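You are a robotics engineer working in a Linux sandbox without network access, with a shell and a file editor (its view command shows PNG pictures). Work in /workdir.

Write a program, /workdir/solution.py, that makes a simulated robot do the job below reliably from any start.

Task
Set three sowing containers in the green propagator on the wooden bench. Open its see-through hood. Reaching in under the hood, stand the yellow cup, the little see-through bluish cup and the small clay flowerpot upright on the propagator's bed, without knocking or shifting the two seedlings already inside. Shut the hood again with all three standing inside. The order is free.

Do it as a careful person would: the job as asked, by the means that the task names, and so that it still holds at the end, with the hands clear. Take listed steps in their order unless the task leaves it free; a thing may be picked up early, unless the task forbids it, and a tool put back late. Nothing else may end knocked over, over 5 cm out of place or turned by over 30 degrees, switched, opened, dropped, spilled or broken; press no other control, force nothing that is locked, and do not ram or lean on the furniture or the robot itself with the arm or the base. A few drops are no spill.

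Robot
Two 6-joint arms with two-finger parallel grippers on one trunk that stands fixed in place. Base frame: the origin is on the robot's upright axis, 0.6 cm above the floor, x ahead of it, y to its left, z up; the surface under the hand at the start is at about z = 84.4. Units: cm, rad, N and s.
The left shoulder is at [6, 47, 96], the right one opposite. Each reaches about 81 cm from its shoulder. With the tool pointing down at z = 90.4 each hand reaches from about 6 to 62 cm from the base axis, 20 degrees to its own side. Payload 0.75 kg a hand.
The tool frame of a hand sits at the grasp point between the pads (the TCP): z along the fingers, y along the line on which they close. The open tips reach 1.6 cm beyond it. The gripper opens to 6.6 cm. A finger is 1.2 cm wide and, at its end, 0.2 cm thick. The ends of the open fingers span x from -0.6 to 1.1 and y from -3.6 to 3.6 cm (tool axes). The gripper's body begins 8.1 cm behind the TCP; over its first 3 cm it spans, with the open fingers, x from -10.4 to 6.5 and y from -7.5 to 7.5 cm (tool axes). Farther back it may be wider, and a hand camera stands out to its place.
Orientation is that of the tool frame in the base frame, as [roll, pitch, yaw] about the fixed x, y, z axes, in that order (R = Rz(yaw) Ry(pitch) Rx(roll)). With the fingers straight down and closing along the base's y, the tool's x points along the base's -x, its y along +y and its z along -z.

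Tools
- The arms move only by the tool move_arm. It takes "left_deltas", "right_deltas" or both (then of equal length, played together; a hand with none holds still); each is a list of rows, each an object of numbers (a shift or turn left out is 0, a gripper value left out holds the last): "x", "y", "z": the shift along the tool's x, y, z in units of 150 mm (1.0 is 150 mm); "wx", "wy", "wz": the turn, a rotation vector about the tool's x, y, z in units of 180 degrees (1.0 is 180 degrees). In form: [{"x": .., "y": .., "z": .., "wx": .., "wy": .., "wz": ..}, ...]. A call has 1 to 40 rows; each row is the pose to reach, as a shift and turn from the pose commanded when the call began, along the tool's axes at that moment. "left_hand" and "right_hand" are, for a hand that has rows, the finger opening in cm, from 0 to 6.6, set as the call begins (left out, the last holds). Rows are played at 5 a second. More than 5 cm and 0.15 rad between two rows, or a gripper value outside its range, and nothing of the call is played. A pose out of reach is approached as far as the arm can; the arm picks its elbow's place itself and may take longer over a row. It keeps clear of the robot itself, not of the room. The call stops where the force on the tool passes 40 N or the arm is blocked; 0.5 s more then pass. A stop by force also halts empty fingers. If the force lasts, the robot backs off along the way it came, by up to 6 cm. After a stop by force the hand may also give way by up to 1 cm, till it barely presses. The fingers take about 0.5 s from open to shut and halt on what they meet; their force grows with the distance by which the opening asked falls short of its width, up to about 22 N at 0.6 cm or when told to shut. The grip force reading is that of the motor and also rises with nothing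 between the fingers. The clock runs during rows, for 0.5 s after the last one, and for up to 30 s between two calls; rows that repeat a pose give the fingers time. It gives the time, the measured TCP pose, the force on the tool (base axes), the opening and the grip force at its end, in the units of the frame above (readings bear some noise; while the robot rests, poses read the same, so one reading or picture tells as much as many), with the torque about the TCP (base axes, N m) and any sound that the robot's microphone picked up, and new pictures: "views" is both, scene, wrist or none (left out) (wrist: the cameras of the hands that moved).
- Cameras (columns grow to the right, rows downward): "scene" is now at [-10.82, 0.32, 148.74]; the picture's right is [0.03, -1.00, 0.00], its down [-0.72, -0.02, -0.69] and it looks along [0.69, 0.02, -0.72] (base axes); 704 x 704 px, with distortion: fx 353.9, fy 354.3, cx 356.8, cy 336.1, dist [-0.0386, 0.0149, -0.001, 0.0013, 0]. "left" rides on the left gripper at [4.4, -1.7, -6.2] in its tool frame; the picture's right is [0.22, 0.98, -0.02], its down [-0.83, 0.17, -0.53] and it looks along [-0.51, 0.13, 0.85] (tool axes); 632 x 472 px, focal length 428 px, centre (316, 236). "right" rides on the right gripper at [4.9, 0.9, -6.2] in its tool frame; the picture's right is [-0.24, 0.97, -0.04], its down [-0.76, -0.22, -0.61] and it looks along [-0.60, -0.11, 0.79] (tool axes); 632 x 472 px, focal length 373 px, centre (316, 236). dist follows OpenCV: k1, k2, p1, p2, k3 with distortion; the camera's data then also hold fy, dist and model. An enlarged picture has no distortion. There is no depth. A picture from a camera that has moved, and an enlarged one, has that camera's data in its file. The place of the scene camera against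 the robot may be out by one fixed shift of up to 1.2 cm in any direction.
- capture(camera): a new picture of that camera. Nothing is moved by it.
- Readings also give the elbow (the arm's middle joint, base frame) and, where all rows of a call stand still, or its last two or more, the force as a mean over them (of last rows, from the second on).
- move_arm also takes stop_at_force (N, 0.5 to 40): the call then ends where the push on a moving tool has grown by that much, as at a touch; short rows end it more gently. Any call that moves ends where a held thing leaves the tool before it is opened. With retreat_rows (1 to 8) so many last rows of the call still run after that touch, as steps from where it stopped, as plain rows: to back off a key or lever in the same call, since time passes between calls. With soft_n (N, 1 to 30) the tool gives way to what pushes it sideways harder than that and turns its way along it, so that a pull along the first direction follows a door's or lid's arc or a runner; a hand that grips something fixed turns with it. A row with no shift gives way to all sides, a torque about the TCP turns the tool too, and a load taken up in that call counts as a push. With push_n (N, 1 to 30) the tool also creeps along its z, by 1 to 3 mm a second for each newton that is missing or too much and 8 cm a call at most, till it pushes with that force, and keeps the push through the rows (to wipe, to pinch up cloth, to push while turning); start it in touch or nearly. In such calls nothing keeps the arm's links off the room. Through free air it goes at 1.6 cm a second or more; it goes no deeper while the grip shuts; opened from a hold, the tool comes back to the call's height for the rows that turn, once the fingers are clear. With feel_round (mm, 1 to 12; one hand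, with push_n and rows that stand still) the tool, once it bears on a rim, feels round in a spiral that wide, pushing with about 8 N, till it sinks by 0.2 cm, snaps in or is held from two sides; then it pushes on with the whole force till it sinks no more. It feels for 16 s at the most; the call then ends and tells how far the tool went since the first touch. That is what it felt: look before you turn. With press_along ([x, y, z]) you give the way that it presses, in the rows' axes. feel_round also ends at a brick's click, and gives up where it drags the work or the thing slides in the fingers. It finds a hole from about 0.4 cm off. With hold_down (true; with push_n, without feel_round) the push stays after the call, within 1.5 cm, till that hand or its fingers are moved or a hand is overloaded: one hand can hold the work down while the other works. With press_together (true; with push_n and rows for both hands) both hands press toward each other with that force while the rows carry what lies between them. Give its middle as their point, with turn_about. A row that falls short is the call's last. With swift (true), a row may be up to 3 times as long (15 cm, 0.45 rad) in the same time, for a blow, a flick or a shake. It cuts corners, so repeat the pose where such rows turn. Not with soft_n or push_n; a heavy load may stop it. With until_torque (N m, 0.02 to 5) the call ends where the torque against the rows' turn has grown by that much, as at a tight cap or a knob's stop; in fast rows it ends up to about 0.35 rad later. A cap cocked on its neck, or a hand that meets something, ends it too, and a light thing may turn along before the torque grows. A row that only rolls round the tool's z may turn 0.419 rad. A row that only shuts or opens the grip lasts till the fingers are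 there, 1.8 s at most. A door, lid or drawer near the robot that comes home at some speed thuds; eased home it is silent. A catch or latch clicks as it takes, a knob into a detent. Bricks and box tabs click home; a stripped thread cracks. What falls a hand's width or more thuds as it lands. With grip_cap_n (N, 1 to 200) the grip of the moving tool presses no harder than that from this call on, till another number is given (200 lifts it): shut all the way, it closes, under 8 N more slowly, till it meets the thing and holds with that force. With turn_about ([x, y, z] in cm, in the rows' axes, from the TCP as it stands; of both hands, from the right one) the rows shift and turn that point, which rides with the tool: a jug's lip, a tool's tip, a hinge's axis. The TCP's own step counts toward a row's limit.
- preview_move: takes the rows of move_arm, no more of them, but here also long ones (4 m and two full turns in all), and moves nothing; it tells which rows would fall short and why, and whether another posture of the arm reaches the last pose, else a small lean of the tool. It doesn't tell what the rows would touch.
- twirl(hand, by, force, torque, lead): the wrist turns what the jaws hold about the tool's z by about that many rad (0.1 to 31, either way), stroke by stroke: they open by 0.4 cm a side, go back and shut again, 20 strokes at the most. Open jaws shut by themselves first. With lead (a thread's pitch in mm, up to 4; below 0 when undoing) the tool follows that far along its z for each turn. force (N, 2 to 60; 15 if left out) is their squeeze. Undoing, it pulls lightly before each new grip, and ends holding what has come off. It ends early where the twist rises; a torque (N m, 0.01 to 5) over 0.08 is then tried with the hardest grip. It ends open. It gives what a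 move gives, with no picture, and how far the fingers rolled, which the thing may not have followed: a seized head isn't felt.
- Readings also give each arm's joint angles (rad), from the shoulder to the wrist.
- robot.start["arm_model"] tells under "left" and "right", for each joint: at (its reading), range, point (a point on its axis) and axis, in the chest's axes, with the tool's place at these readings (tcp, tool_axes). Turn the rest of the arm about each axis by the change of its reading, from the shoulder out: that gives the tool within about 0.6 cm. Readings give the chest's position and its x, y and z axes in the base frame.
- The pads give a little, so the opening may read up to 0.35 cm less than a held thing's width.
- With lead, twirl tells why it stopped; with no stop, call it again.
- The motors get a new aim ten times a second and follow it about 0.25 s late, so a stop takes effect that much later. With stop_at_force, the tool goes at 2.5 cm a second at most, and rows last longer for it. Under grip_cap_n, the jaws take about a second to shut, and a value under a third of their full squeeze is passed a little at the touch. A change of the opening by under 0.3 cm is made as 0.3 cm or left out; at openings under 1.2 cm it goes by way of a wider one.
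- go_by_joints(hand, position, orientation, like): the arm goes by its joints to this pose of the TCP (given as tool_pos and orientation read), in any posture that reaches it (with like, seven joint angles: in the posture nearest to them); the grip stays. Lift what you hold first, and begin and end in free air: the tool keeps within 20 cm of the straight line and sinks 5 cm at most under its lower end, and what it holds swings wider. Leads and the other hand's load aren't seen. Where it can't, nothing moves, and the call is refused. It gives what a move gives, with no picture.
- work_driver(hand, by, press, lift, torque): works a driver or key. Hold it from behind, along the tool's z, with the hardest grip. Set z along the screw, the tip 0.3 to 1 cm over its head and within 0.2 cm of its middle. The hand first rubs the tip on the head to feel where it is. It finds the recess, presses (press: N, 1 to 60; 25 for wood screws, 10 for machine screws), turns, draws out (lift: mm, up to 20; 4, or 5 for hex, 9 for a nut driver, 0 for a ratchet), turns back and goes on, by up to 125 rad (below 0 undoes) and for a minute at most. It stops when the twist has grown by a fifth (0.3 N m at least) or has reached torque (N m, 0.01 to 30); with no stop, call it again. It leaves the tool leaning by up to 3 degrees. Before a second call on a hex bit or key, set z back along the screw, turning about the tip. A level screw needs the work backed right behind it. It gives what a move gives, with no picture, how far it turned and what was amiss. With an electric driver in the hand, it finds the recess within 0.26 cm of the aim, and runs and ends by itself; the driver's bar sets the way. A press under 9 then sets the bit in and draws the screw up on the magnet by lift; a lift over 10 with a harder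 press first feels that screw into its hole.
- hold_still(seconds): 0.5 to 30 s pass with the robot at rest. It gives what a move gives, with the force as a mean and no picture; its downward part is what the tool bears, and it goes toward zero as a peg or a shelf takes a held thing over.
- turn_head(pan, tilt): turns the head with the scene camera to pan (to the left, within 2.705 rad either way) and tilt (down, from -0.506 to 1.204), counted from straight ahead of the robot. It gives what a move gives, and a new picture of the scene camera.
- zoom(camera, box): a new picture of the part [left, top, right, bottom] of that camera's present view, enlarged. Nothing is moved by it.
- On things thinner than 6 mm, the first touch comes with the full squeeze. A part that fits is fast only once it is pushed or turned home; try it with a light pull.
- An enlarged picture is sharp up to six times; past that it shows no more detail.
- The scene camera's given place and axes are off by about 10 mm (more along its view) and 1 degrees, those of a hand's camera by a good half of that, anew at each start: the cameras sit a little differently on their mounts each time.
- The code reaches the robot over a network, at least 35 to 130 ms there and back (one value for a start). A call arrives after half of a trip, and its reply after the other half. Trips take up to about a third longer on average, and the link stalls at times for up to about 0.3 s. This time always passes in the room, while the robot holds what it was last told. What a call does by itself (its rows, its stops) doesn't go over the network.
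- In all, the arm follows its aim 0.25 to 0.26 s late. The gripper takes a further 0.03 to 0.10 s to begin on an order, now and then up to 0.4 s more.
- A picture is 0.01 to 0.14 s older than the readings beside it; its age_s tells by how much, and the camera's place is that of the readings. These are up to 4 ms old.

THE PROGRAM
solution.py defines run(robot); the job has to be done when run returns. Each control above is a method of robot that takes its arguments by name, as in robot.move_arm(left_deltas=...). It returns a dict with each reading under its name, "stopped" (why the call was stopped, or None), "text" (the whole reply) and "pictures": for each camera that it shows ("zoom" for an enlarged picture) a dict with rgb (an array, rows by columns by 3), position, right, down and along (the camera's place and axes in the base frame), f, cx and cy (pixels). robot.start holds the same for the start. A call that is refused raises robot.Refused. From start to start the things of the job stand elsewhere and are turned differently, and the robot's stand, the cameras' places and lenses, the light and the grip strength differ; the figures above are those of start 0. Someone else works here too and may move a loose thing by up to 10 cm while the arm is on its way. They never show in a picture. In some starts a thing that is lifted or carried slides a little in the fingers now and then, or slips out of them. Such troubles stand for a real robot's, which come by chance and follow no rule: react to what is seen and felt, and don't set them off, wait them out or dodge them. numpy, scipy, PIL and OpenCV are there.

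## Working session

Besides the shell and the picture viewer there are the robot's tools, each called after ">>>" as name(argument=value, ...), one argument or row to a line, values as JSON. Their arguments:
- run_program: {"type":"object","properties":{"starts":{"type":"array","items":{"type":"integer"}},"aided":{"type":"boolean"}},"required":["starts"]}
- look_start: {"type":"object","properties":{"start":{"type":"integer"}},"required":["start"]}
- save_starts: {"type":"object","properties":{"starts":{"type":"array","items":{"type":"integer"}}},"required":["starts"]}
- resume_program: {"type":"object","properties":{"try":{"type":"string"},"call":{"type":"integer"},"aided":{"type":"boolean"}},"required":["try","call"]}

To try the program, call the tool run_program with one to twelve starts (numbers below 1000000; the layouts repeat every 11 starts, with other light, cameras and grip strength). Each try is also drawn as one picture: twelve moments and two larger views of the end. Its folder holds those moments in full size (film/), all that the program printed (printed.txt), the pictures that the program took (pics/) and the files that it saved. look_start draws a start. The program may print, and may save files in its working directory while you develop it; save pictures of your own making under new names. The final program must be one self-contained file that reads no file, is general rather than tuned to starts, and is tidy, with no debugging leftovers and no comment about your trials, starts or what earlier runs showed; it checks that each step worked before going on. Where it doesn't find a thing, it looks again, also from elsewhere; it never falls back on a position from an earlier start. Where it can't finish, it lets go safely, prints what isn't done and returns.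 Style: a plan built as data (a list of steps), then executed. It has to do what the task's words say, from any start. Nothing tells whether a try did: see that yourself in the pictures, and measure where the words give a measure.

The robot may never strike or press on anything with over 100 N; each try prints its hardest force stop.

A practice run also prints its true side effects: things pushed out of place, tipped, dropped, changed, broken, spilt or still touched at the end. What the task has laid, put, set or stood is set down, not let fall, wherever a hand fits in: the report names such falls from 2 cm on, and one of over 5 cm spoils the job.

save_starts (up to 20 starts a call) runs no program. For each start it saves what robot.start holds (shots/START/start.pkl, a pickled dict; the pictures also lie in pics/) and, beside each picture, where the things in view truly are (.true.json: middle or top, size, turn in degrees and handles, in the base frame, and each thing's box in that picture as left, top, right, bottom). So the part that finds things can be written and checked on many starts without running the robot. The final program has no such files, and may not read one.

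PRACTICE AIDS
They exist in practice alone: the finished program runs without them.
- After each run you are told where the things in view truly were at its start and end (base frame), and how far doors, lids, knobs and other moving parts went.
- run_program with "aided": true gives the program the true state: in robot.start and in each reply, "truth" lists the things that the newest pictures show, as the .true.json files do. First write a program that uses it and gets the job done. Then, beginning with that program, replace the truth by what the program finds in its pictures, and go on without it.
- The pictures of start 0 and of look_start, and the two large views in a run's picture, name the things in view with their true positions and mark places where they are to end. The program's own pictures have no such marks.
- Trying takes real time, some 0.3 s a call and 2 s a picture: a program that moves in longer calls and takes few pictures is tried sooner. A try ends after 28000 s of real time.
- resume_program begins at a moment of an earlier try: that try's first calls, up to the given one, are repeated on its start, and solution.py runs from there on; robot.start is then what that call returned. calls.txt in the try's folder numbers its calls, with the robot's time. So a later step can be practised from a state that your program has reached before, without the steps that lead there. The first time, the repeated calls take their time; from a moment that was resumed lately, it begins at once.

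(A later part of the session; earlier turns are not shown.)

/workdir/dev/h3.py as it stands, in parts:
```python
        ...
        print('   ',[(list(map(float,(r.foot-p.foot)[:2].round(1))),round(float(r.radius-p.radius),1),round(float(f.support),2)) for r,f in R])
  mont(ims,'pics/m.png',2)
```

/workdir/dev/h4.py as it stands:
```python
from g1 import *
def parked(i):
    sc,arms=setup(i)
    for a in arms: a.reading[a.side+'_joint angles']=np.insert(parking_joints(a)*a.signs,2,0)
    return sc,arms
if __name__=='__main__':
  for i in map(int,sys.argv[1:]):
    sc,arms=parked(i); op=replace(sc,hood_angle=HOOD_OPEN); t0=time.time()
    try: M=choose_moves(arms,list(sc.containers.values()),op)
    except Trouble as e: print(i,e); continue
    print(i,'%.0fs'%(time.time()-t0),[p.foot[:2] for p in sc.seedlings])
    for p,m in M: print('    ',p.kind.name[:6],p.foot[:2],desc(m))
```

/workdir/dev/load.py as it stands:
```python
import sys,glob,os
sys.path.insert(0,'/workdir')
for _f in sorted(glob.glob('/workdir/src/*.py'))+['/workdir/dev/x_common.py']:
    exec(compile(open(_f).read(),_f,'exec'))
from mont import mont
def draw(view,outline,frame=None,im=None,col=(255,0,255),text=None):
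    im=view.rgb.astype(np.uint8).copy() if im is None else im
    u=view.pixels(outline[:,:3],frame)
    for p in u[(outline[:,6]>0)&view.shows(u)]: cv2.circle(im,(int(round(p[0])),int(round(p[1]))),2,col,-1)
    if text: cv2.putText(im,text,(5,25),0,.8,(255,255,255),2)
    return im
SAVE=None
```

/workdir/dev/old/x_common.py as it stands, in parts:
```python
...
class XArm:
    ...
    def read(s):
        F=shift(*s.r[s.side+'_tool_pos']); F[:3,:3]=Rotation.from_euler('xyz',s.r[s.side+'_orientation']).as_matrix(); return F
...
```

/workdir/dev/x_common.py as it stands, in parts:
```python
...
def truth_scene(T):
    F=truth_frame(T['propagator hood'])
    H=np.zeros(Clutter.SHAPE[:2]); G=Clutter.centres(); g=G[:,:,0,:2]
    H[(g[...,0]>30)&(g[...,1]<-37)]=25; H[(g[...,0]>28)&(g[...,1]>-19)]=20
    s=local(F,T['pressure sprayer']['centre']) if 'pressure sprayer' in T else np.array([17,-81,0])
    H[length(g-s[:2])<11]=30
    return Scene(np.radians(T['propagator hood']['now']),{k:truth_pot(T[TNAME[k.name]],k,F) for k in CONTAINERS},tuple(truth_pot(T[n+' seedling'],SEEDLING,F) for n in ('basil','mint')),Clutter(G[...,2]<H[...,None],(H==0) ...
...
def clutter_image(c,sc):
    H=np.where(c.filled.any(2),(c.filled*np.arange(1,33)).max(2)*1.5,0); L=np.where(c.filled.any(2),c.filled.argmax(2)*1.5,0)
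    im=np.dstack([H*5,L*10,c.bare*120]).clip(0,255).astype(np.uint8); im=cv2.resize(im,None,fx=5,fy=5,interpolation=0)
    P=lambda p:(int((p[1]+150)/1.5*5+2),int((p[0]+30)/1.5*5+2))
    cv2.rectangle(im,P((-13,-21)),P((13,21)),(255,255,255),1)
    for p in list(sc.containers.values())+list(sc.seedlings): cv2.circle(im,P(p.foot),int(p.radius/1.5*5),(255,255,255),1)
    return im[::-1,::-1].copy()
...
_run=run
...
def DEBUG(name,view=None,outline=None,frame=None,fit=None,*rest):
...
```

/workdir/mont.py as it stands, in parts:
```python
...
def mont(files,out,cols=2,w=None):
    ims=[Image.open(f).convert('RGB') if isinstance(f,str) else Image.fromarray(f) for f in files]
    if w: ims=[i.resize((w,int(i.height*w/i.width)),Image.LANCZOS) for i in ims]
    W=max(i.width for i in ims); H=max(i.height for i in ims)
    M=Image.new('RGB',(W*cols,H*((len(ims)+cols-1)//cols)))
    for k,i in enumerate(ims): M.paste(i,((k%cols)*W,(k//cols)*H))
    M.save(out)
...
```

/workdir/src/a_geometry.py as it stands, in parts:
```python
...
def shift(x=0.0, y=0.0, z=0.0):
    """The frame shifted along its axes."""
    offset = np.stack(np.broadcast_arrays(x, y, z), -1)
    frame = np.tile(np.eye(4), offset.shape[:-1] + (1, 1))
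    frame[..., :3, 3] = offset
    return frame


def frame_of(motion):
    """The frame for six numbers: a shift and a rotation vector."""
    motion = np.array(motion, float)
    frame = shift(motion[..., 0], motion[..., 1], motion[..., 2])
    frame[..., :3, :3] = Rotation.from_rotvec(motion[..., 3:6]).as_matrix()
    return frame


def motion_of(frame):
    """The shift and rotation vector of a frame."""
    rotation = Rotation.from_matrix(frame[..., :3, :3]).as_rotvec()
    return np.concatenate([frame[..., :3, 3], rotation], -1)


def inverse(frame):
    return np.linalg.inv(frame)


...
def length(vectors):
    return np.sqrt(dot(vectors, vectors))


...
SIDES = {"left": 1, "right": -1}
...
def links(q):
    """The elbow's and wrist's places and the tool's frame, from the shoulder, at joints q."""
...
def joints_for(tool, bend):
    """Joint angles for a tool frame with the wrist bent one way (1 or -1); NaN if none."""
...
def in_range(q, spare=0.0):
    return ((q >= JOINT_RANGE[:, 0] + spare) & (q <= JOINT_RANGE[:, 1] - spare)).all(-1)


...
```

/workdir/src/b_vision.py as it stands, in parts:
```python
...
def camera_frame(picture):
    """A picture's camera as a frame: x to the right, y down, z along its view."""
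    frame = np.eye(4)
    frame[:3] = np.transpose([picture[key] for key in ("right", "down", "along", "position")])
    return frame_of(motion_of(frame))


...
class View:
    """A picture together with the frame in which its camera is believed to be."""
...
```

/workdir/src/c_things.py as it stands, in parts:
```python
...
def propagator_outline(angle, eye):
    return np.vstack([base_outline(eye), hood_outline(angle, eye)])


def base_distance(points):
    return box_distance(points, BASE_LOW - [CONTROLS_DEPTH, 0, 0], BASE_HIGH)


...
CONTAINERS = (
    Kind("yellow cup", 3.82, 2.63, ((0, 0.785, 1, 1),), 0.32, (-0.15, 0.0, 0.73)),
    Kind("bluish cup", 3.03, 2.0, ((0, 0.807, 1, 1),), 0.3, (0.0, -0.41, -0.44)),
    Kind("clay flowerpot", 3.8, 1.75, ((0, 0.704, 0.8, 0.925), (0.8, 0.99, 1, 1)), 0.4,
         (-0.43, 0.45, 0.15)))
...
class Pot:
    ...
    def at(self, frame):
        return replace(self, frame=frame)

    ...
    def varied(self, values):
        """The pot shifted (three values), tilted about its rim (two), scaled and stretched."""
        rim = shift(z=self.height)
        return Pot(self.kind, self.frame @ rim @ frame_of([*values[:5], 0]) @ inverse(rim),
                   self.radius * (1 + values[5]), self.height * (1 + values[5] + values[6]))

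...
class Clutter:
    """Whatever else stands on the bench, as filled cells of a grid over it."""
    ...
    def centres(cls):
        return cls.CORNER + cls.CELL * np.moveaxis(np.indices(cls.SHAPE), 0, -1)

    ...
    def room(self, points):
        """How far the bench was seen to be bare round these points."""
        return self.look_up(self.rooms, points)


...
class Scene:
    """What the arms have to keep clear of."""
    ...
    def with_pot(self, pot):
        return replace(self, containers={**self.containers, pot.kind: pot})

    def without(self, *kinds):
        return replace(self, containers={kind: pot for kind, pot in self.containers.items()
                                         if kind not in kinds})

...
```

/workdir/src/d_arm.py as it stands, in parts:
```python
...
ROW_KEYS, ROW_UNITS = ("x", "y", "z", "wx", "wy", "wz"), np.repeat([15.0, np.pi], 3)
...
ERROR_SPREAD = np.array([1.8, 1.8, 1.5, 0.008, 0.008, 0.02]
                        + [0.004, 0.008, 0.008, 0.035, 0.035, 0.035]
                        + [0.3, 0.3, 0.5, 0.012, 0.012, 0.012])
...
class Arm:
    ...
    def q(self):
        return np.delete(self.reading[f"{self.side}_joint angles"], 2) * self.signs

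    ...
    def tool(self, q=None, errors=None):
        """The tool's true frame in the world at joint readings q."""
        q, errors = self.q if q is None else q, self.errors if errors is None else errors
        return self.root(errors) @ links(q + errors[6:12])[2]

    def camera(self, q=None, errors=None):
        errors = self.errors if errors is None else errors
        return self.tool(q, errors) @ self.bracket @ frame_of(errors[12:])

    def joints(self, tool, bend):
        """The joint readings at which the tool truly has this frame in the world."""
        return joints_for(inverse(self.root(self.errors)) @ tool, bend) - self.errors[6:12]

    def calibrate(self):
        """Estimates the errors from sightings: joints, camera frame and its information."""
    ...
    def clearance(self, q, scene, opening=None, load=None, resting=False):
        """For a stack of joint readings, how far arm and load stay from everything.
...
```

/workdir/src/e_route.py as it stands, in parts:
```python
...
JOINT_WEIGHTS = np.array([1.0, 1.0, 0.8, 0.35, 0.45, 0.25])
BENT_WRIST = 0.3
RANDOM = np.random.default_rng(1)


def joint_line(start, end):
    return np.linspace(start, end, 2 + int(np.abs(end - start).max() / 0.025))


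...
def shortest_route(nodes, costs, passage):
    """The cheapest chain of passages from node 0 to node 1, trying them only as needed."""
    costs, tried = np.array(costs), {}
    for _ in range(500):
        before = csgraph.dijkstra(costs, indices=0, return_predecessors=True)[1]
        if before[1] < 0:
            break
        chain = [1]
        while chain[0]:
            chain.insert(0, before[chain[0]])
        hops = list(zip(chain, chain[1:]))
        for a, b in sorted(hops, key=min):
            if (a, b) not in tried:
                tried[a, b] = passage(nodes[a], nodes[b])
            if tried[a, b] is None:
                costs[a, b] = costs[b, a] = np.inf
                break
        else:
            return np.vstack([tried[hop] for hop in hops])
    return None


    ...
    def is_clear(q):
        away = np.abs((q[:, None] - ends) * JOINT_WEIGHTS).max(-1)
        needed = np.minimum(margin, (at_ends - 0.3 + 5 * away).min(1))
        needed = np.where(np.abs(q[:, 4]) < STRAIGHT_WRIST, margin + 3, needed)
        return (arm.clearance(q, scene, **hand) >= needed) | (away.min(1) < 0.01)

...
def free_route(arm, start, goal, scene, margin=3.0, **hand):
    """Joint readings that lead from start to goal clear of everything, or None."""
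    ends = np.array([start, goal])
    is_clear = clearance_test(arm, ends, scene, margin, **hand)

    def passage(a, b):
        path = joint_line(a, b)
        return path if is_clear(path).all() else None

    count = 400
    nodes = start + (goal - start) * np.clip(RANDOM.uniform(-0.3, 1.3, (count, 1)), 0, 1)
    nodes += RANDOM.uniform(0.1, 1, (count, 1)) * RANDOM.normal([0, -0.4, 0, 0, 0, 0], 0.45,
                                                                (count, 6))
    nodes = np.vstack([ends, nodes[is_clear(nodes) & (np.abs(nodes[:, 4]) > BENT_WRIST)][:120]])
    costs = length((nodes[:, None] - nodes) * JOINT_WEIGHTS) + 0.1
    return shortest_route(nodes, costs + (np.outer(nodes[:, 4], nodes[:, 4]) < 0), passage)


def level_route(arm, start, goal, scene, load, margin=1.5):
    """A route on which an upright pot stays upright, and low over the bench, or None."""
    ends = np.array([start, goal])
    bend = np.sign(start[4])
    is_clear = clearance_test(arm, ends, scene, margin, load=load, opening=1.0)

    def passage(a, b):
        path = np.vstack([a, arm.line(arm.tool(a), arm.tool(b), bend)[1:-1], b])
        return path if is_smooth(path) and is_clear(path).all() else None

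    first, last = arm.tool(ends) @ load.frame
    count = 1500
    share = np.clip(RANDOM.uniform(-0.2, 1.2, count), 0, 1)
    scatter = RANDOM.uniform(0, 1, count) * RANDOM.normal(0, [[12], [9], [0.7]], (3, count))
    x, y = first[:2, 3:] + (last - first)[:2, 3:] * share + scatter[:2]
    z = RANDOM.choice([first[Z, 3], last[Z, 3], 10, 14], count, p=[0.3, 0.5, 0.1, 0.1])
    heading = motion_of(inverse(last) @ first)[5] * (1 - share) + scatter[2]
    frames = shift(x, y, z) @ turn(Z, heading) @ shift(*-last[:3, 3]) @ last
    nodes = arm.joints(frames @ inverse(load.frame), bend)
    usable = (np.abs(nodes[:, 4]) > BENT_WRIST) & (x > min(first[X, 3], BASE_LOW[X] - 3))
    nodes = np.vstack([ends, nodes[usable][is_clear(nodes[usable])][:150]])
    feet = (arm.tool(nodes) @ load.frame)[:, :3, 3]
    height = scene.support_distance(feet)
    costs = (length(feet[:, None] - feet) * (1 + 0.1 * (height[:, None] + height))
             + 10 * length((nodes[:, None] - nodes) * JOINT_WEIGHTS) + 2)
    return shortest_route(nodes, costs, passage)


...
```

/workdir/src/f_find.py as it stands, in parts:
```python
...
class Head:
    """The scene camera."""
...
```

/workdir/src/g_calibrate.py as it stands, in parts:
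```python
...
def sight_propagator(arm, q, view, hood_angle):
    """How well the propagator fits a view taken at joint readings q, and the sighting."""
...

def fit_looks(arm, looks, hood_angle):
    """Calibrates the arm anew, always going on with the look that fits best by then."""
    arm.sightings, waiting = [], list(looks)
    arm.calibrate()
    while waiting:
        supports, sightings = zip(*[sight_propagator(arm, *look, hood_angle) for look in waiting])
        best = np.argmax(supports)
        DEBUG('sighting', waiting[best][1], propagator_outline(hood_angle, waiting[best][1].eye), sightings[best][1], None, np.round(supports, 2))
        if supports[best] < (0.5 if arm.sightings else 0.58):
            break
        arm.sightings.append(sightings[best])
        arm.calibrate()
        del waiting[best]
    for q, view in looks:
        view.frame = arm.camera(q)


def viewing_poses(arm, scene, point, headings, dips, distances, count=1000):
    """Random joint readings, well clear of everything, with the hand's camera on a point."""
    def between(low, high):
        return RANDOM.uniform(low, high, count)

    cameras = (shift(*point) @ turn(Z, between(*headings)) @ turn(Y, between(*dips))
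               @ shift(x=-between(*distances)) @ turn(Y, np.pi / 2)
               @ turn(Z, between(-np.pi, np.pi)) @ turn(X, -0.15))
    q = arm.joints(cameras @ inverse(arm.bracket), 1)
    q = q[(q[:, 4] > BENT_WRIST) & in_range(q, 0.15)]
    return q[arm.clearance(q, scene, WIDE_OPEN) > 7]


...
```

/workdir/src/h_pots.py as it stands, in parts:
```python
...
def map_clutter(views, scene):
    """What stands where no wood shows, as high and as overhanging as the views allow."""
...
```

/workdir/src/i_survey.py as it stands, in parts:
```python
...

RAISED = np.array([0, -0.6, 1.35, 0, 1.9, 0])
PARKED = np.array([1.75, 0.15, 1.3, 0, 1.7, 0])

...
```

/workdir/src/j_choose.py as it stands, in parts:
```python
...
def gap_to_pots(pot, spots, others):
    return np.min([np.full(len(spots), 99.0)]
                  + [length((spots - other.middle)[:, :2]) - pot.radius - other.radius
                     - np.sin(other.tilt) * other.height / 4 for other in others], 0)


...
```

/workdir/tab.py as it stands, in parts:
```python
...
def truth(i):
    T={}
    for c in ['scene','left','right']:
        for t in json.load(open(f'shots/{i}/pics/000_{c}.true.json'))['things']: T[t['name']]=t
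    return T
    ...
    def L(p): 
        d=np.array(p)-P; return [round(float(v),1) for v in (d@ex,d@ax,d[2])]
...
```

>>> run_program(
  starts=[2],
  aided=true,
)

```text
start 2: the program ran to its end; ended at 732 s after 152 calls; force stops 0; side effects: none; picture: runs/014_start2/film.png
truly, at the start (base frame, cm): propagator hood middle [40.8, 11.2, 100.2], turned to -0.0 degrees (shut 0.0, open 48.0); dosing cup middle [27.2, -13.6, 88.3], turned 140.0 degrees; yellow drinking cup middle [41.7, -37.4, 90.4], turned -98.0 degrees; small clay flowerpot middle [41.2, -24.0, 88.6], turned -26.0 degrees; basil seedling middle [46.6, 13.3, 93.4], turned -19.0 degrees; mint seedling middle [33.9, 13.7, 93.4], turned -106.0 degrees; pressure sprayer middle [39.6, -74.2, 96.9], turned -91.0 degrees; propagator switch middle [26.4, 25.5, 87.5], turned to -0.0 degrees (shut 0.0, open 40.0)
truly, at the end (base frame, cm): propagator hood middle [40.8, 11.2, 100.2], turned to -0.0 degrees (shut 0.0, open 48.0); dosing cup middle [27.2, -13.6, 88.3], turned 140.0 degrees; propagator bed top [40.9, 11.2, 90.2], turned -91.0 degrees; yellow drinking cup middle [41.7, -37.4, 90.4], turned -98.0 degrees; small clay flowerpot middle [41.2, -24.0, 88.6], turned -26.0 degrees; basil seedling middle [46.6, 13.3, 93.4], turned -19.0 degrees; mint seedling middle [33.9, 13.7, 93.4], turned -106.0 degrees; bean seed tub middle [34.8, -100.7, 90.2], turned -91.0 degrees
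truly, parts that move: propagator hood turns from 0 (shut) to 48 (open) degrees: -0 at the start, -0 to -0 on the way, -0 at the end; propagator switch turns from 0 (shut) to 40 (open) degrees: -0 at the start, -0 to -0 on the way, -0 at the end; sprayer vent button slides from 0 (shut) to 5 (open) mm: -0 at the start, -0 to -0 on the way, -0 at the end; sprayer thumb button slides from 0 (shut) to 5 (open) mm: -0 at the start, -0 to -0 on the way, -0 at the end; sprayer plunger slides from 0 (shut) to 100 (open) mm: -0 at the start, -0 to -0 on the way, -0 at the end; seed drawer slides from 0 (shut) to 288 (open) mm: 0 at the start, 0 to 0 on the way, 0 at the end; label drawer slides from 0 (shut) to 288 (open) mm: 0 at the start, 0 to 0 on the way, 0 at the end
Couldn't calibrate the arms and find the seedlings: there is no free way for the right arm.
Couldn't calibrate the arms and find the seedlings: there is no free way for the left arm.
Couldn't calibrate the arms and find the seedlings: there is no free way for the right arm.
Couldn't calibrate the arms and find the seedlings: there is no free way for the left arm.
Couldn't calibrate the arms and find the seedlings: there is no free way for the right arm.
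Couldn't calibrate the arms and find the seedlings: there is no free way for the right arm.
Couldn't calibrate the arms and find the seedlings: there is no free way for the right arm.
Couldn't calibrate the arms and find the seedlings: there is no free way for the left arm.
Couldn't calibrate the arms and find the seedlings: there is no free way for the right arm.
Couldn't calibrate the arms and find the seedlings: there is no free way for the right arm.
Not done: the yellow cup isn't standing on the bed; the bluish cup isn't standing on the bed; the clay flowerpot isn't standing on the bed.
```

```bash
cd /workdir && head -30 runs/014_start2/debug.txt | cut -c1-200; head -40 runs/014_start2/calls.txt | cut -c1-160; ls runs/014_start2/pics | head -20
```

```text
STEP swing the arms aside | call 0 t 0.0 real 0
STEP find the propagator | call 2 t 13.2 real 17
  #001 propagator 0.76 1.00 [ 0.15 -0.56  0.03  0.01 -0.01 -0.03  0.64  0.  ]
  #002 propagator 0.72 1.00 [ 0.   -0.01 -0.01  0.   -0.    0.   -0.11 -0.01]
  #003 propagator 0.73 1.00 [-0.    0.   -0.    0.   -0.   -0.   -0.01 -0.01]
STEP calibrate the arms and find the seedlings | call 7 t 22.9 real 37
  #004 sighting  [0.69 0.74 0.69 0.73 0.73 0.66]
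  #005 sighting  [0.69 0.65 0.73 0.72 0.67]
  #006 sighting  [0.68 0.65 0.72 0.67]
  #007 sighting  [0.69 0.65 0.67]
  #008 sighting  [0.65 0.69]
  #009 sighting  [0.65]
  # calibrated left [-0.05 -0.19 -0.93  0.   -0.01 -0.02 -0.    0.01  0.    0.16 -0.01 -0.05  0.27  0.63  0.88  0.    0.01 -0.  ] 6
  # TROUBLE Couldn't calibrate the arms and find the seedlings: there is no free way for the right arm.
STEP let go | call 24 t 107.3 real 169
STEP calibrate the arms and find the seedlings | call 24 t 107.3 real 169
  #010 sighting  [0.7  0.29 0.74 0.56 0.8  0.64]
  #011 sighting  [0.7  0.76 0.75 0.69 0.72]
  #012 sighting  [0.71 0.74 0.7  0.71]
  #013 sighting  [0.7  0.69 0.72]
  #014 sighting  [0.71 0.69]
  #015 sighting  [0.69]
  # calibrated left [-0.09  0.33 -0.68  0.01 -0.02 -0.02 -0.    0.01 -0.    0.15 -0.01 -0.06  0.26  0.48  0.89  0.    0.01 -0.  ] 6
  # TROUBLE Couldn't calibrate the arms and find the seedlings: there is no free way for the left arm.
STEP let go | call 38 t 161.9 real 267
STEP calibrate the arms and find the seedlings | call 38 t 161.9 real 267
  #016 sighting  [0.78 0.71 0.57 0.66 0.74 0.68]
  #017 sighting  [0.72 0.76 0.65 0.74 0.7 ]
  #018 sighting  [0.72 0.66 0.73 0.68]
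  #019 sighting  [0.72 0.66 0.69]
1 6.6 s move_arm
2 13.2 s move_arm
3 14.2 s turn_head
4 16.6 s turn_head
5 16.7 s zoom
6 21.3 s turn_head
7 22.9 s turn_head
8 28.9 s move_arm
9 29.0 s capture
10 39.0 s move_arm
11 47.4 s move_arm
12 47.5 s capture
13 52.5 s move_arm
14 57.3 s move_arm
15 57.3 s capture
16 59.3 s move_arm
17 59.4 s capture
18 68.2 s move_arm
19 68.3 s capture
20 73.5 s move_arm
21 78.5 s move_arm
22 78.5 s capture
23 102.4 s move_arm
24 107.3 s move_arm
25 127.6 s move_arm
26 127.7 s capture
27 135.4 s move_arm
28 135.5 s capture
29 140.5 s move_arm
30 145.3 s move_arm
31 145.3 s capture
32 149.0 s move_arm
33 149.1 s capture
34 154.5 s move_arm
35 159.7 s move_arm
36 159.7 s capture
37 161.9 s move_arm
38 162.0 s capture
39 186.2 s move_arm
40 186.2 s capture
000_left.json
000_left.png
000_right.json
000_right.png
000_scene.json
000_scene.png
005_scene.json
005_scene.png
006_scene.json
006_scene.png
007_zoom.json
007_zoom.png
008_scene.json
008_scene.png
009_scene.json
009_scene.png
012_left.json
012_left.png
017_left.json
017_left.png
```

View /workdir/runs/014_start2/film.png

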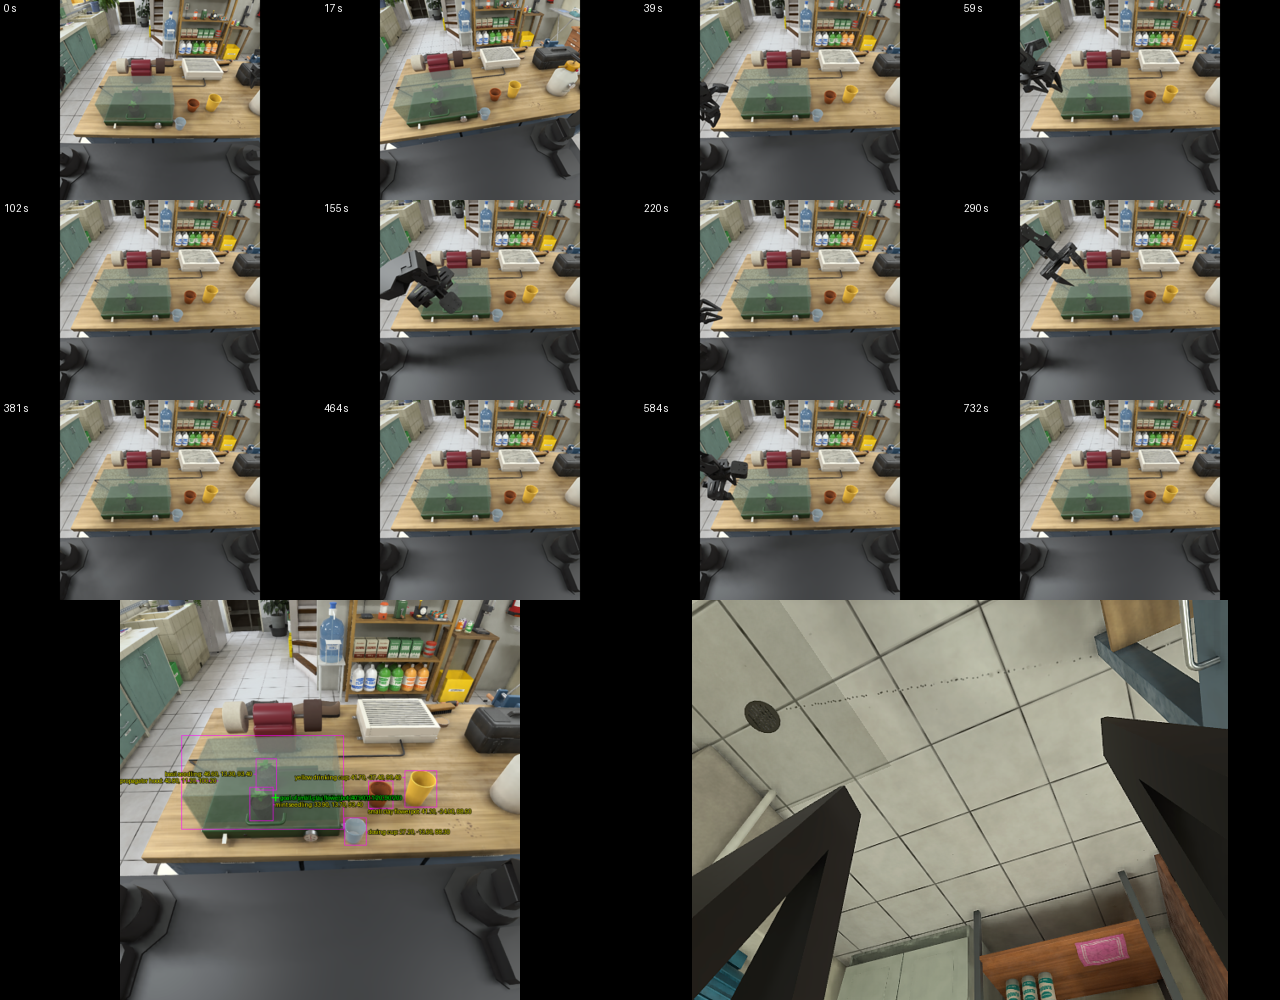

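```bash
cd /workdir && cat > dev/h5.py <<'EOF'
from h4 import *
import json
from PIL import Image
def pic(path):
    d=json.load(open(path+'.json')); d=d.get('camera',d) if isinstance(d.get('camera'),dict) else d; d['rgb']=np.array(Image.open(path+'.png').convert('RGB')); return d
if __name__=='__main__':
    sc,arms=parked(2); P=[pic('runs/014_start2/pics/%03d_scene'%i) for i in (8,9)]; print(P[0].keys())
    V=[View(p,arms[0].stand@camera_frame(p)) for p in P]; s=Scene(0.); s=replace(s,clutter=map_clutter(V,s))
    mont([clutter_image(s.clutter,sc),P[0]['rgb']],'pics/m.png',2)
    for a in arms:
        print(a.clearance(a.q[None],s),a.tool()[:3,3])
        print(a.clearance(joint_line(np.r_[a.q[0],RAISED[1:]],RAISED),s)[::6])
EOF
python3 dev/h5.py
```

```text
dict_keys(['position', 'right', 'down', 'along', 'f', 'cx', 'cy', 'fy', 'dist', 'model', 'age_s', 'rgb'])
[10.8] [-43.35  74.38  23.21]
[10.8 10.8 10.8 10.8 10.8 10.8 10.8 10.8 10.8 10.8 10.8 10.8]
[10.8] [-40.32 -98.28  23.21]
[10.8  10.8  10.8  10.8  10.8  10.8   9.79  9.52  9.2   9.27  9.55 10.18]
```

View /workdir/pics/m.png

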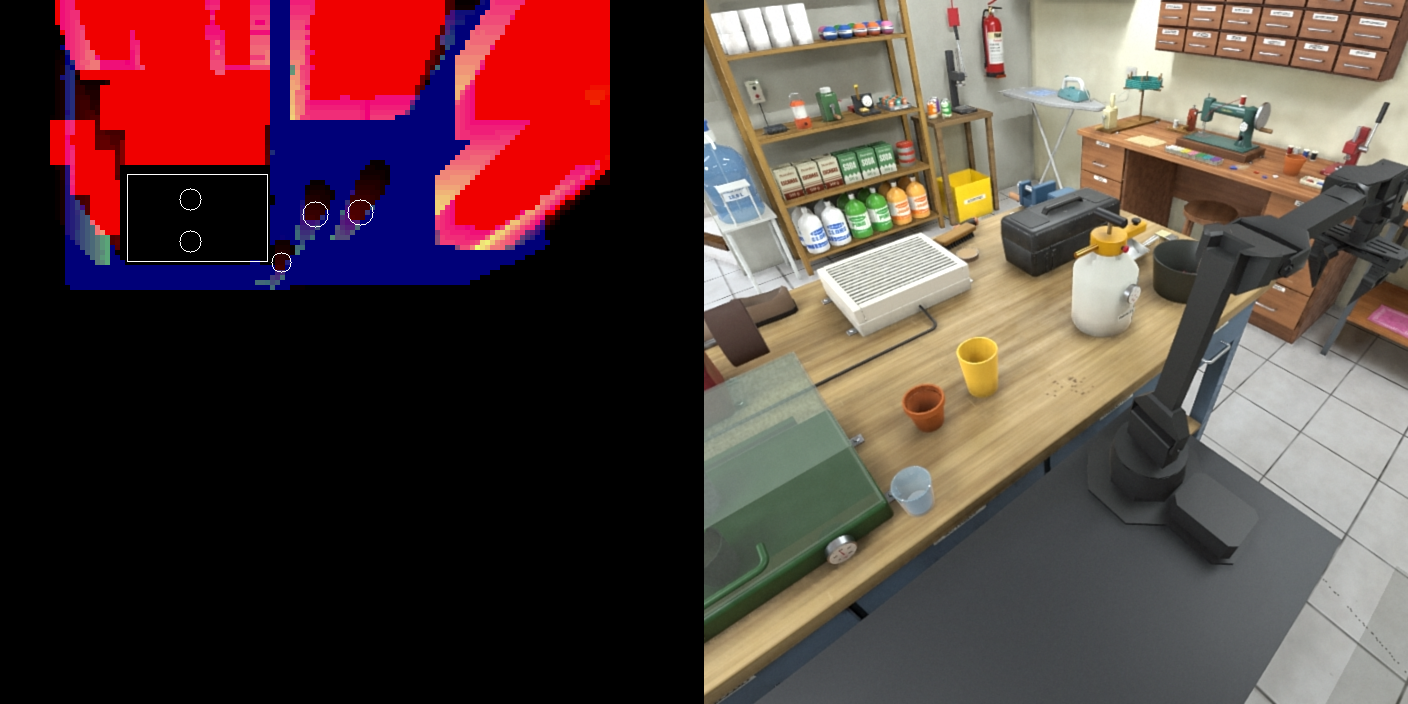

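```bash
cd /workdir && python3 - <<'EOF'
s=open('src/e_route.py').read()
a=s.index('    count = 400'); b=s.index('    costs = length((nodes[:, None] - nodes) * JOINT_WEIGHTS) + 0.1')
s=s[:a]+'''    count = 400
    nodes = start + (goal - start) * np.clip(RANDOM.uniform(-0.3, 1.3, (count, 1)), 0, 1)
    nodes[:, 1:3] += RANDOM.uniform(0, 1, (count, 1)) ** 2 * (RAISED[1:3] - nodes[:, 1:3])
    nodes += RANDOM.uniform(0.1, 1, (count, 1)) * RANDOM.normal([0, -0.3, 0, 0, 0, 0], 0.4,
                                                                (count, 6))
    folded = [np.r_[end[0], RAISED[1:5], end[5]] for end in ends]
    drawn_back = [arm.joints(shift(-back, 0, up) @ arm.tool(end), 1)
                  for end in ends for back, up in ((0, 8), (6, 6), (7, 1))]
    nodes = np.vstack([folded, drawn_back, nodes])
    nodes = np.vstack([ends, nodes[is_clear(nodes) & (nodes[:, 4] > BENT_WRIST)][:70]])
'''+s[b:]
s=s.replace("    return shortest_route(nodes, costs + (np.outer(nodes[:, 4], nodes[:, 4]) < 0), passage)","    return shortest_route(nodes, costs, passage)")
s=s.replace("BENT_WRIST = 0.3\n","BENT_WRIST = 0.3\nRAISED = np.array([0, -0.6, 1.35, 0, 1.9, 0])\n")
s=s.replace('''                costs[a, b] = costs[b, a] = np.inf
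''','''                costs[a, b] = costs[b, a] = np.inf
                costs[:, [node for node in (a, b) if node > 1]] *= 1.1
''')
open('src/e_route.py','w').write(s)
s=open('src/i_survey.py').read().replace("RAISED = np.array([0, -0.6, 1.35, 0, 1.9, 0])\n",""); open('src/i_survey.py','w').write(s)
s=open('src/d_arm.py').read().replace("[0.004, 0.008, 0.008, 0.035, 0.035, 0.035]","[0.004, 0.008, 0.008, 0.07, 0.04, 0.05]"); open('src/d_arm.py','w').write(s)
s=open('src/g_calibrate.py').read()
a=s.index('def fit_looks'); b=s.index('def viewing_poses')
s=s[:a]+'''def fit_looks(arm, looks, hood_angle):
    """Calibrates the arm anew, beginning with the looks that fit best by themselves."""
    arm.sightings = []
    arm.calibrate()
    waiting = sorted(looks, key=lambda look: -sight_propagator(arm, *look, hood_angle)[0])
    for least in (0.62, 0.58, 0.52):
        turn_now, waiting = waiting, []
        for q, view in turn_now:
            support, sighting = sight_propagator(arm, q, view, hood_angle)
            DEBUG('sighting', view, propagator_outline(hood_angle, view.eye), sighting[1], None, round(support, 2))
            if support > least:
                arm.sightings.append(sighting)
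                arm.calibrate()
            else:
                waiting.append((q, view))
    DEBUG('misses', [round(m @ i @ m, 1) for q, f, i in arm.sightings for m in [motion_of(inverse(f) @ arm.camera(q))]])
    for q, view in looks:
        view.frame = arm.camera(q)


'''+s[b:]
open('src/g_calibrate.py','w').write(s)
EOF
echo "ATTEMPTS=4" >> dev/x_common.py
cat > dev/sim.py <<'EOF'
import load as L
from g1 import *
L.SAG=L.SAG*0; L.FRICTION=L.FRICTION*0
class Sim(FakeRobot):
    class Refused(Exception): pass
    def __init__(s,i):
        super().__init__(i); s.r=dict(s.start); s.arms={d:Arm(s,d) for d in SIDES}; s.q={d:a.q for d,a in s.arms.items()}; s.t=0; s.jumps=0
    def reply(s):
        for d,a in s.arms.items(): s.r[d+'_joint angles']=np.insert(s.q[d]*a.signs,2,0)
        s.r['stopped']=None; s.r['text']=''; return dict(s.r)
    def move_arm(s,**kw):
        for d,a in s.arms.items():
            if d+'_deltas' in kw:
                rows=kw[d+'_deltas']; s.t+=len(rows)*.2+.6; M=np.array([[r[k] for k in ROW_KEYS] for r in rows])*ROW_UNITS
                q=joints_for(links(s.q[d])[2]@frame_of(M),np.sign(s.q[d][4])); assert in_range(q).all(),q; s.q[d]=q[-1]; s.r[d+'_width']=kw[d+'_hand']
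        return s.reply()
    def go_by_joints(s,hand,like,**kw): s.q[hand]=np.delete(like,2)*s.arms[hand].signs; s.jumps+=1; return s.reply()
def simulate(i,seed=None):
    r=Sim(i); sc,stand=truth_scene(truth(i)); rng=np.random.default_rng(seed); log=[]
    f=sc.clutter.filled.any(2); g=Clutter.centres()[:,:,0]; f=f|(ndimage.binary_dilation(f,iterations=3)&(g[...,1]<-60))|((g[...,0]>15)&(g[...,1]>-12))|((g[...,0]>-8)&(g[...,1]>28))
    sc=replace(sc,clutter=Clutter(np.repeat(f[...,None],32,2),sc.clutter.bare))
    if seed is not None:
        k=CONTAINERS[rng.integers(3)]; p=sc.containers[k]
        for _ in range(100):
            a=rng.uniform(0,7); s=(p.foot+rng.uniform(4,10)*np.array([np.cos(a),np.sin(a),0]))[None]
            if sc.clutter.room(s)[0]>5 and base_distance(s)[0]>4 and gap_to_pots(p,s,sc.without(k).containers.values())[0]>1: sc=sc.with_pot(p.at(shift(*s[0]))); log.append('moved %s %s'%(k.name[:4],s[0,:2])); break
    def locate(job):
        job.scene=sc
        for a in job.arms: a.stand=stand
    def fit_looks(arm,looks,h): arm.sightings=looks
    def look(arm,pot,spread): return pot.varied(rng.normal(size=7)*spread*(.7 if arm.load else .4)*[1,1,bool(arm.load),1,1,1,1])
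    def dbg(name,*a):
        if name in('planned','TROUBLE'): log.append(' '.join(map(str,(name,)+a)))
    L.locate_propagator=locate; L.fit_looks=fit_looks; L.wood_tone=lambda *a:np.zeros(3); L.seedlings_in=lambda v:sc.seedlings; L.look_at_hood=lambda j:0
    L.find_container=lambda j,k:0; L.map_clutter=lambda v,s:sc.clutter; L.look_from_hand=look; L.DEBUG=dbg; L.print=lambda *a:log.append(str(a[0])) if not isinstance(a[0],Exception) else 0
    class V: eye=np.zeros(3)
    Arm.view=lambda s:V(); Head.close_view=lambda *a:V()
    t0=time.time(); L._run(r); print('==',i,seed,'robot %.0f cpu %.0f jumps %d'%(r.t,time.time()-t0,r.jumps),log[-1])
    if VERBOSE or any('TROUBLE' in l for l in log): print('\n'.join('     '+l for l in log[:-1] if VERBOSE or 'planned' not in l))
VERBOSE='-v' in sys.argv
if __name__=='__main__':
    for a in sys.argv[1:]:
        if a!='-v': simulate(*map(int,a.split(':')))
EOF
cat > sim2.sh <<'EOF'
#!/bin/bash
export OMP_NUM_THREADS=1 OPENBLAS_NUM_THREADS=1
cd /workdir; (timeout ${T:-560} python3 -u dev/sim.py $1 > /tmp/a.txt 2>&1 & timeout ${T:-560} python3 -u dev/sim.py $2 > /tmp/b.txt 2>&1; wait); cat /tmp/a.txt /tmp/b.txt | sed 's/array//g' | cut -c1-220
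EOF
chmod +x sim2.sh; ./sim2.sh "-v 0 1 2 3 4 5" "-v 6 7 8 9 10"
```

```text
== 0 None robot 459 cpu 92 jumps 0 All three stand under the shut hood.
     planned clay flowerpot l 16.5 [-3.25  6.  ] lean 33 flip 1 via (r 0.9 [-14. -29.] lean 33 flip 0)
     planned bluish cup l 11.7 [-5.75 15.  ] lean 33 flip 1 via (r 1.1 [-14. -29.] lean 26 flip 1)
     planned yellow cup r 4.6 [ -4.5 -13.5] lean 49 flip 0
     TROUBLE Couldn't shut the hood: the hood's handle is out of reach.
Traceback (most recent call last):
  File "/workdir/dev/sim.py", line 43, in <module>
    if a!='-v': simulate(*map(int,a.split(':')))
                ~~~~~~~~^^^^^^^^^^^^^^^^^^^^^^^^
  File "/workdir/dev/sim.py", line 38, in simulate
    t0=time.time(); L._run(r); print('==',i,seed,'robot %.0f cpu %.0f jumps %d'%(r.t,time.time()-t0,r.jumps),log[-1])
                    ~~~~~~^^^
  File "/workdir/src/l_run.py", line 88, in run
    execute(job, work_plan(job))
    ~~~~~~~^^^^^^^^^^^^^^^^^^^^^
  File "/workdir/src/l_run.py", line 69, in execute
    step.action(job, *step.arguments)
    ~~~~~~~~~~~^^^^^^^^^^^^^^^^^^^^^^
  File "/workdir/src/k_act.py", line 159, in set_down
    arm.settle(shift(z=LIFT / 2) @ tool)
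    ~~~~~~~~~~^^^^^^^^^^^^^^^^^^^^^^^^^^
  File "/workdir/src/d_arm.py", line 205, in settle
    self.slide(tool)
    ~~~~~~~~~~^^^^^^
  File "/workdir/src/d_arm.py", line 218, in slide
    return self.follow(path[1:], speed, **options)
           ~~~~~~~~~~~^^^^^^^^^^^^^^^^^^^^^^^^^^^^
  File "/workdir/src/d_arm.py", line 170, in follow
    played = self.play(np.(commands + commands[-1:]), **options)
  File "/workdir/src/d_arm.py", line 138, in play
    reply = self.robot.move_arm(**{f"{self.side}_deltas": rows,
  File "/workdir/dev/sim.py", line 15, in move_arm
    q=joints_for(links(s.q[d])[2]@frame_of(M),np.sign(s.q[d][4])); assert in_range(q).all(),q; s.q[d]=q[-1]; s.r[d+'_width']=kw[d+'_hand']
                                                                          ~~~~~~~~~~~~~~~^^
AssertionError: [[ 0.76 -0.4   2.38  0.06  0.56  2.78]
 [ 0.77 -0.39  2.38  0.03  0.56  2.81]
 [ 0.78 -0.39  2.38 -0.01  0.55  2.84]
 [ 0.79 -0.38  2.39 -0.05  0.54  2.87]
 [ 0.8  -0.38  2.39 -0.09  0.53  2.9 ]
 [ 0.81 -0.37  2.39 -0.13  0.53  2.93]
 [ 0.82 -0.36  2.4  -0.16  0.52  2.96]
 [ 0.82 -0.36  2.4  -0.18  0.52  2.98]
 [ 0.82 -0.36  2.4  -0.18  0.52  2.98]]
== 6 None robot 376 cpu 37 jumps 0 All three stand under the shut hood.
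     planned bluish cup l 2.5 [-7. 15.] lean 26 flip 1
     planned clay flowerpot l 10.5 [-4.5 -3. ] lean 41 flip 1 via (r 0.9 [ -2. -33.] lean 33 flip 1)
     planned yellow cup l 6.4 [ -4.5 -13.5] lean 49 flip 1
== 7 None robot 378 cpu 186 jumps 0 All three stand under the shut hood.
     planned yellow cup r 4.9 [ -4.5 -13.5] lean 49 flip 0
     planned clay flowerpot r 16.6 [-5.75  4.5 ] lean 58 flip 0
     planned bluish cup l 4.2 [-7. 15.] lean 33 flip 1
     TROUBLE Couldn't carry it to the bed: there is no way to its place for the clay flowerpot.
     planned clay flowerpot r 13.4 [-5.75  3.  ] lean 49 flip 1
     planned bluish cup l 4.0 [-7. 15.] lean 33 flip 1
     TROUBLE Couldn't carry it to the bed: there is no way to its place for the clay flowerpot.
     planned clay flowerpot r 14.1 [-5.75  3.  ] lean 49 flip 1
     planned bluish cup l 4.0 [-7. 15.] lean 33 flip 1
     TROUBLE Couldn't stand it there: the right arm can't go straight on.
     planned bluish cup l 4.0 [-7. 15.] lean 33 flip 1
== 8 None robot 348 cpu 72 jumps 0 All three stand under the shut hood.
     planned yellow cup l 4.9 [-4.5 -3. ] lean 49 flip 0
     planned bluish cup l 4.8 [-5.75 15.  ] lean 26 flip 1
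     planned clay flowerpot r 4.7 [ -5.75 -13.5 ] lean 49 flip 0
== 9 None robot 383 cpu 70 jumps 0 All three stand under the shut hood.
     planned bluish cup l 3.4 [-5.75 -4.5 ] lean 26 flip 1
     planned yellow cup l 13.2 [ -4.5 -13.5] lean 49 flip 0 via (r 1.5 [-14. -41.] lean 33 flip 0)
     planned clay flowerpot l 3.2 [-4.5  4.5] lean 41 flip 1
== 10 None robot 327 cpu 106 jumps 0 All three stand under the shut hood.
     planned yellow cup l 22.7 [-2.   7.5] lean 58 flip 0
     planned clay flowerpot l 29.7 [  1.75 -10.5 ] lean 58 flip 1
     planned bluish cup l 1.9 [ -7. -15.] lean 26 flip 1
     TROUBLE Couldn't carry it to the bed: there is no way to its place for the clay flowerpot.
     planned bluish cup l 25.2 [  4.25 -10.5 ] lean 58 flip 1
     planned clay flowerpot l 3.4 [ -5.75 -13.5 ] lean 41 flip 1
```

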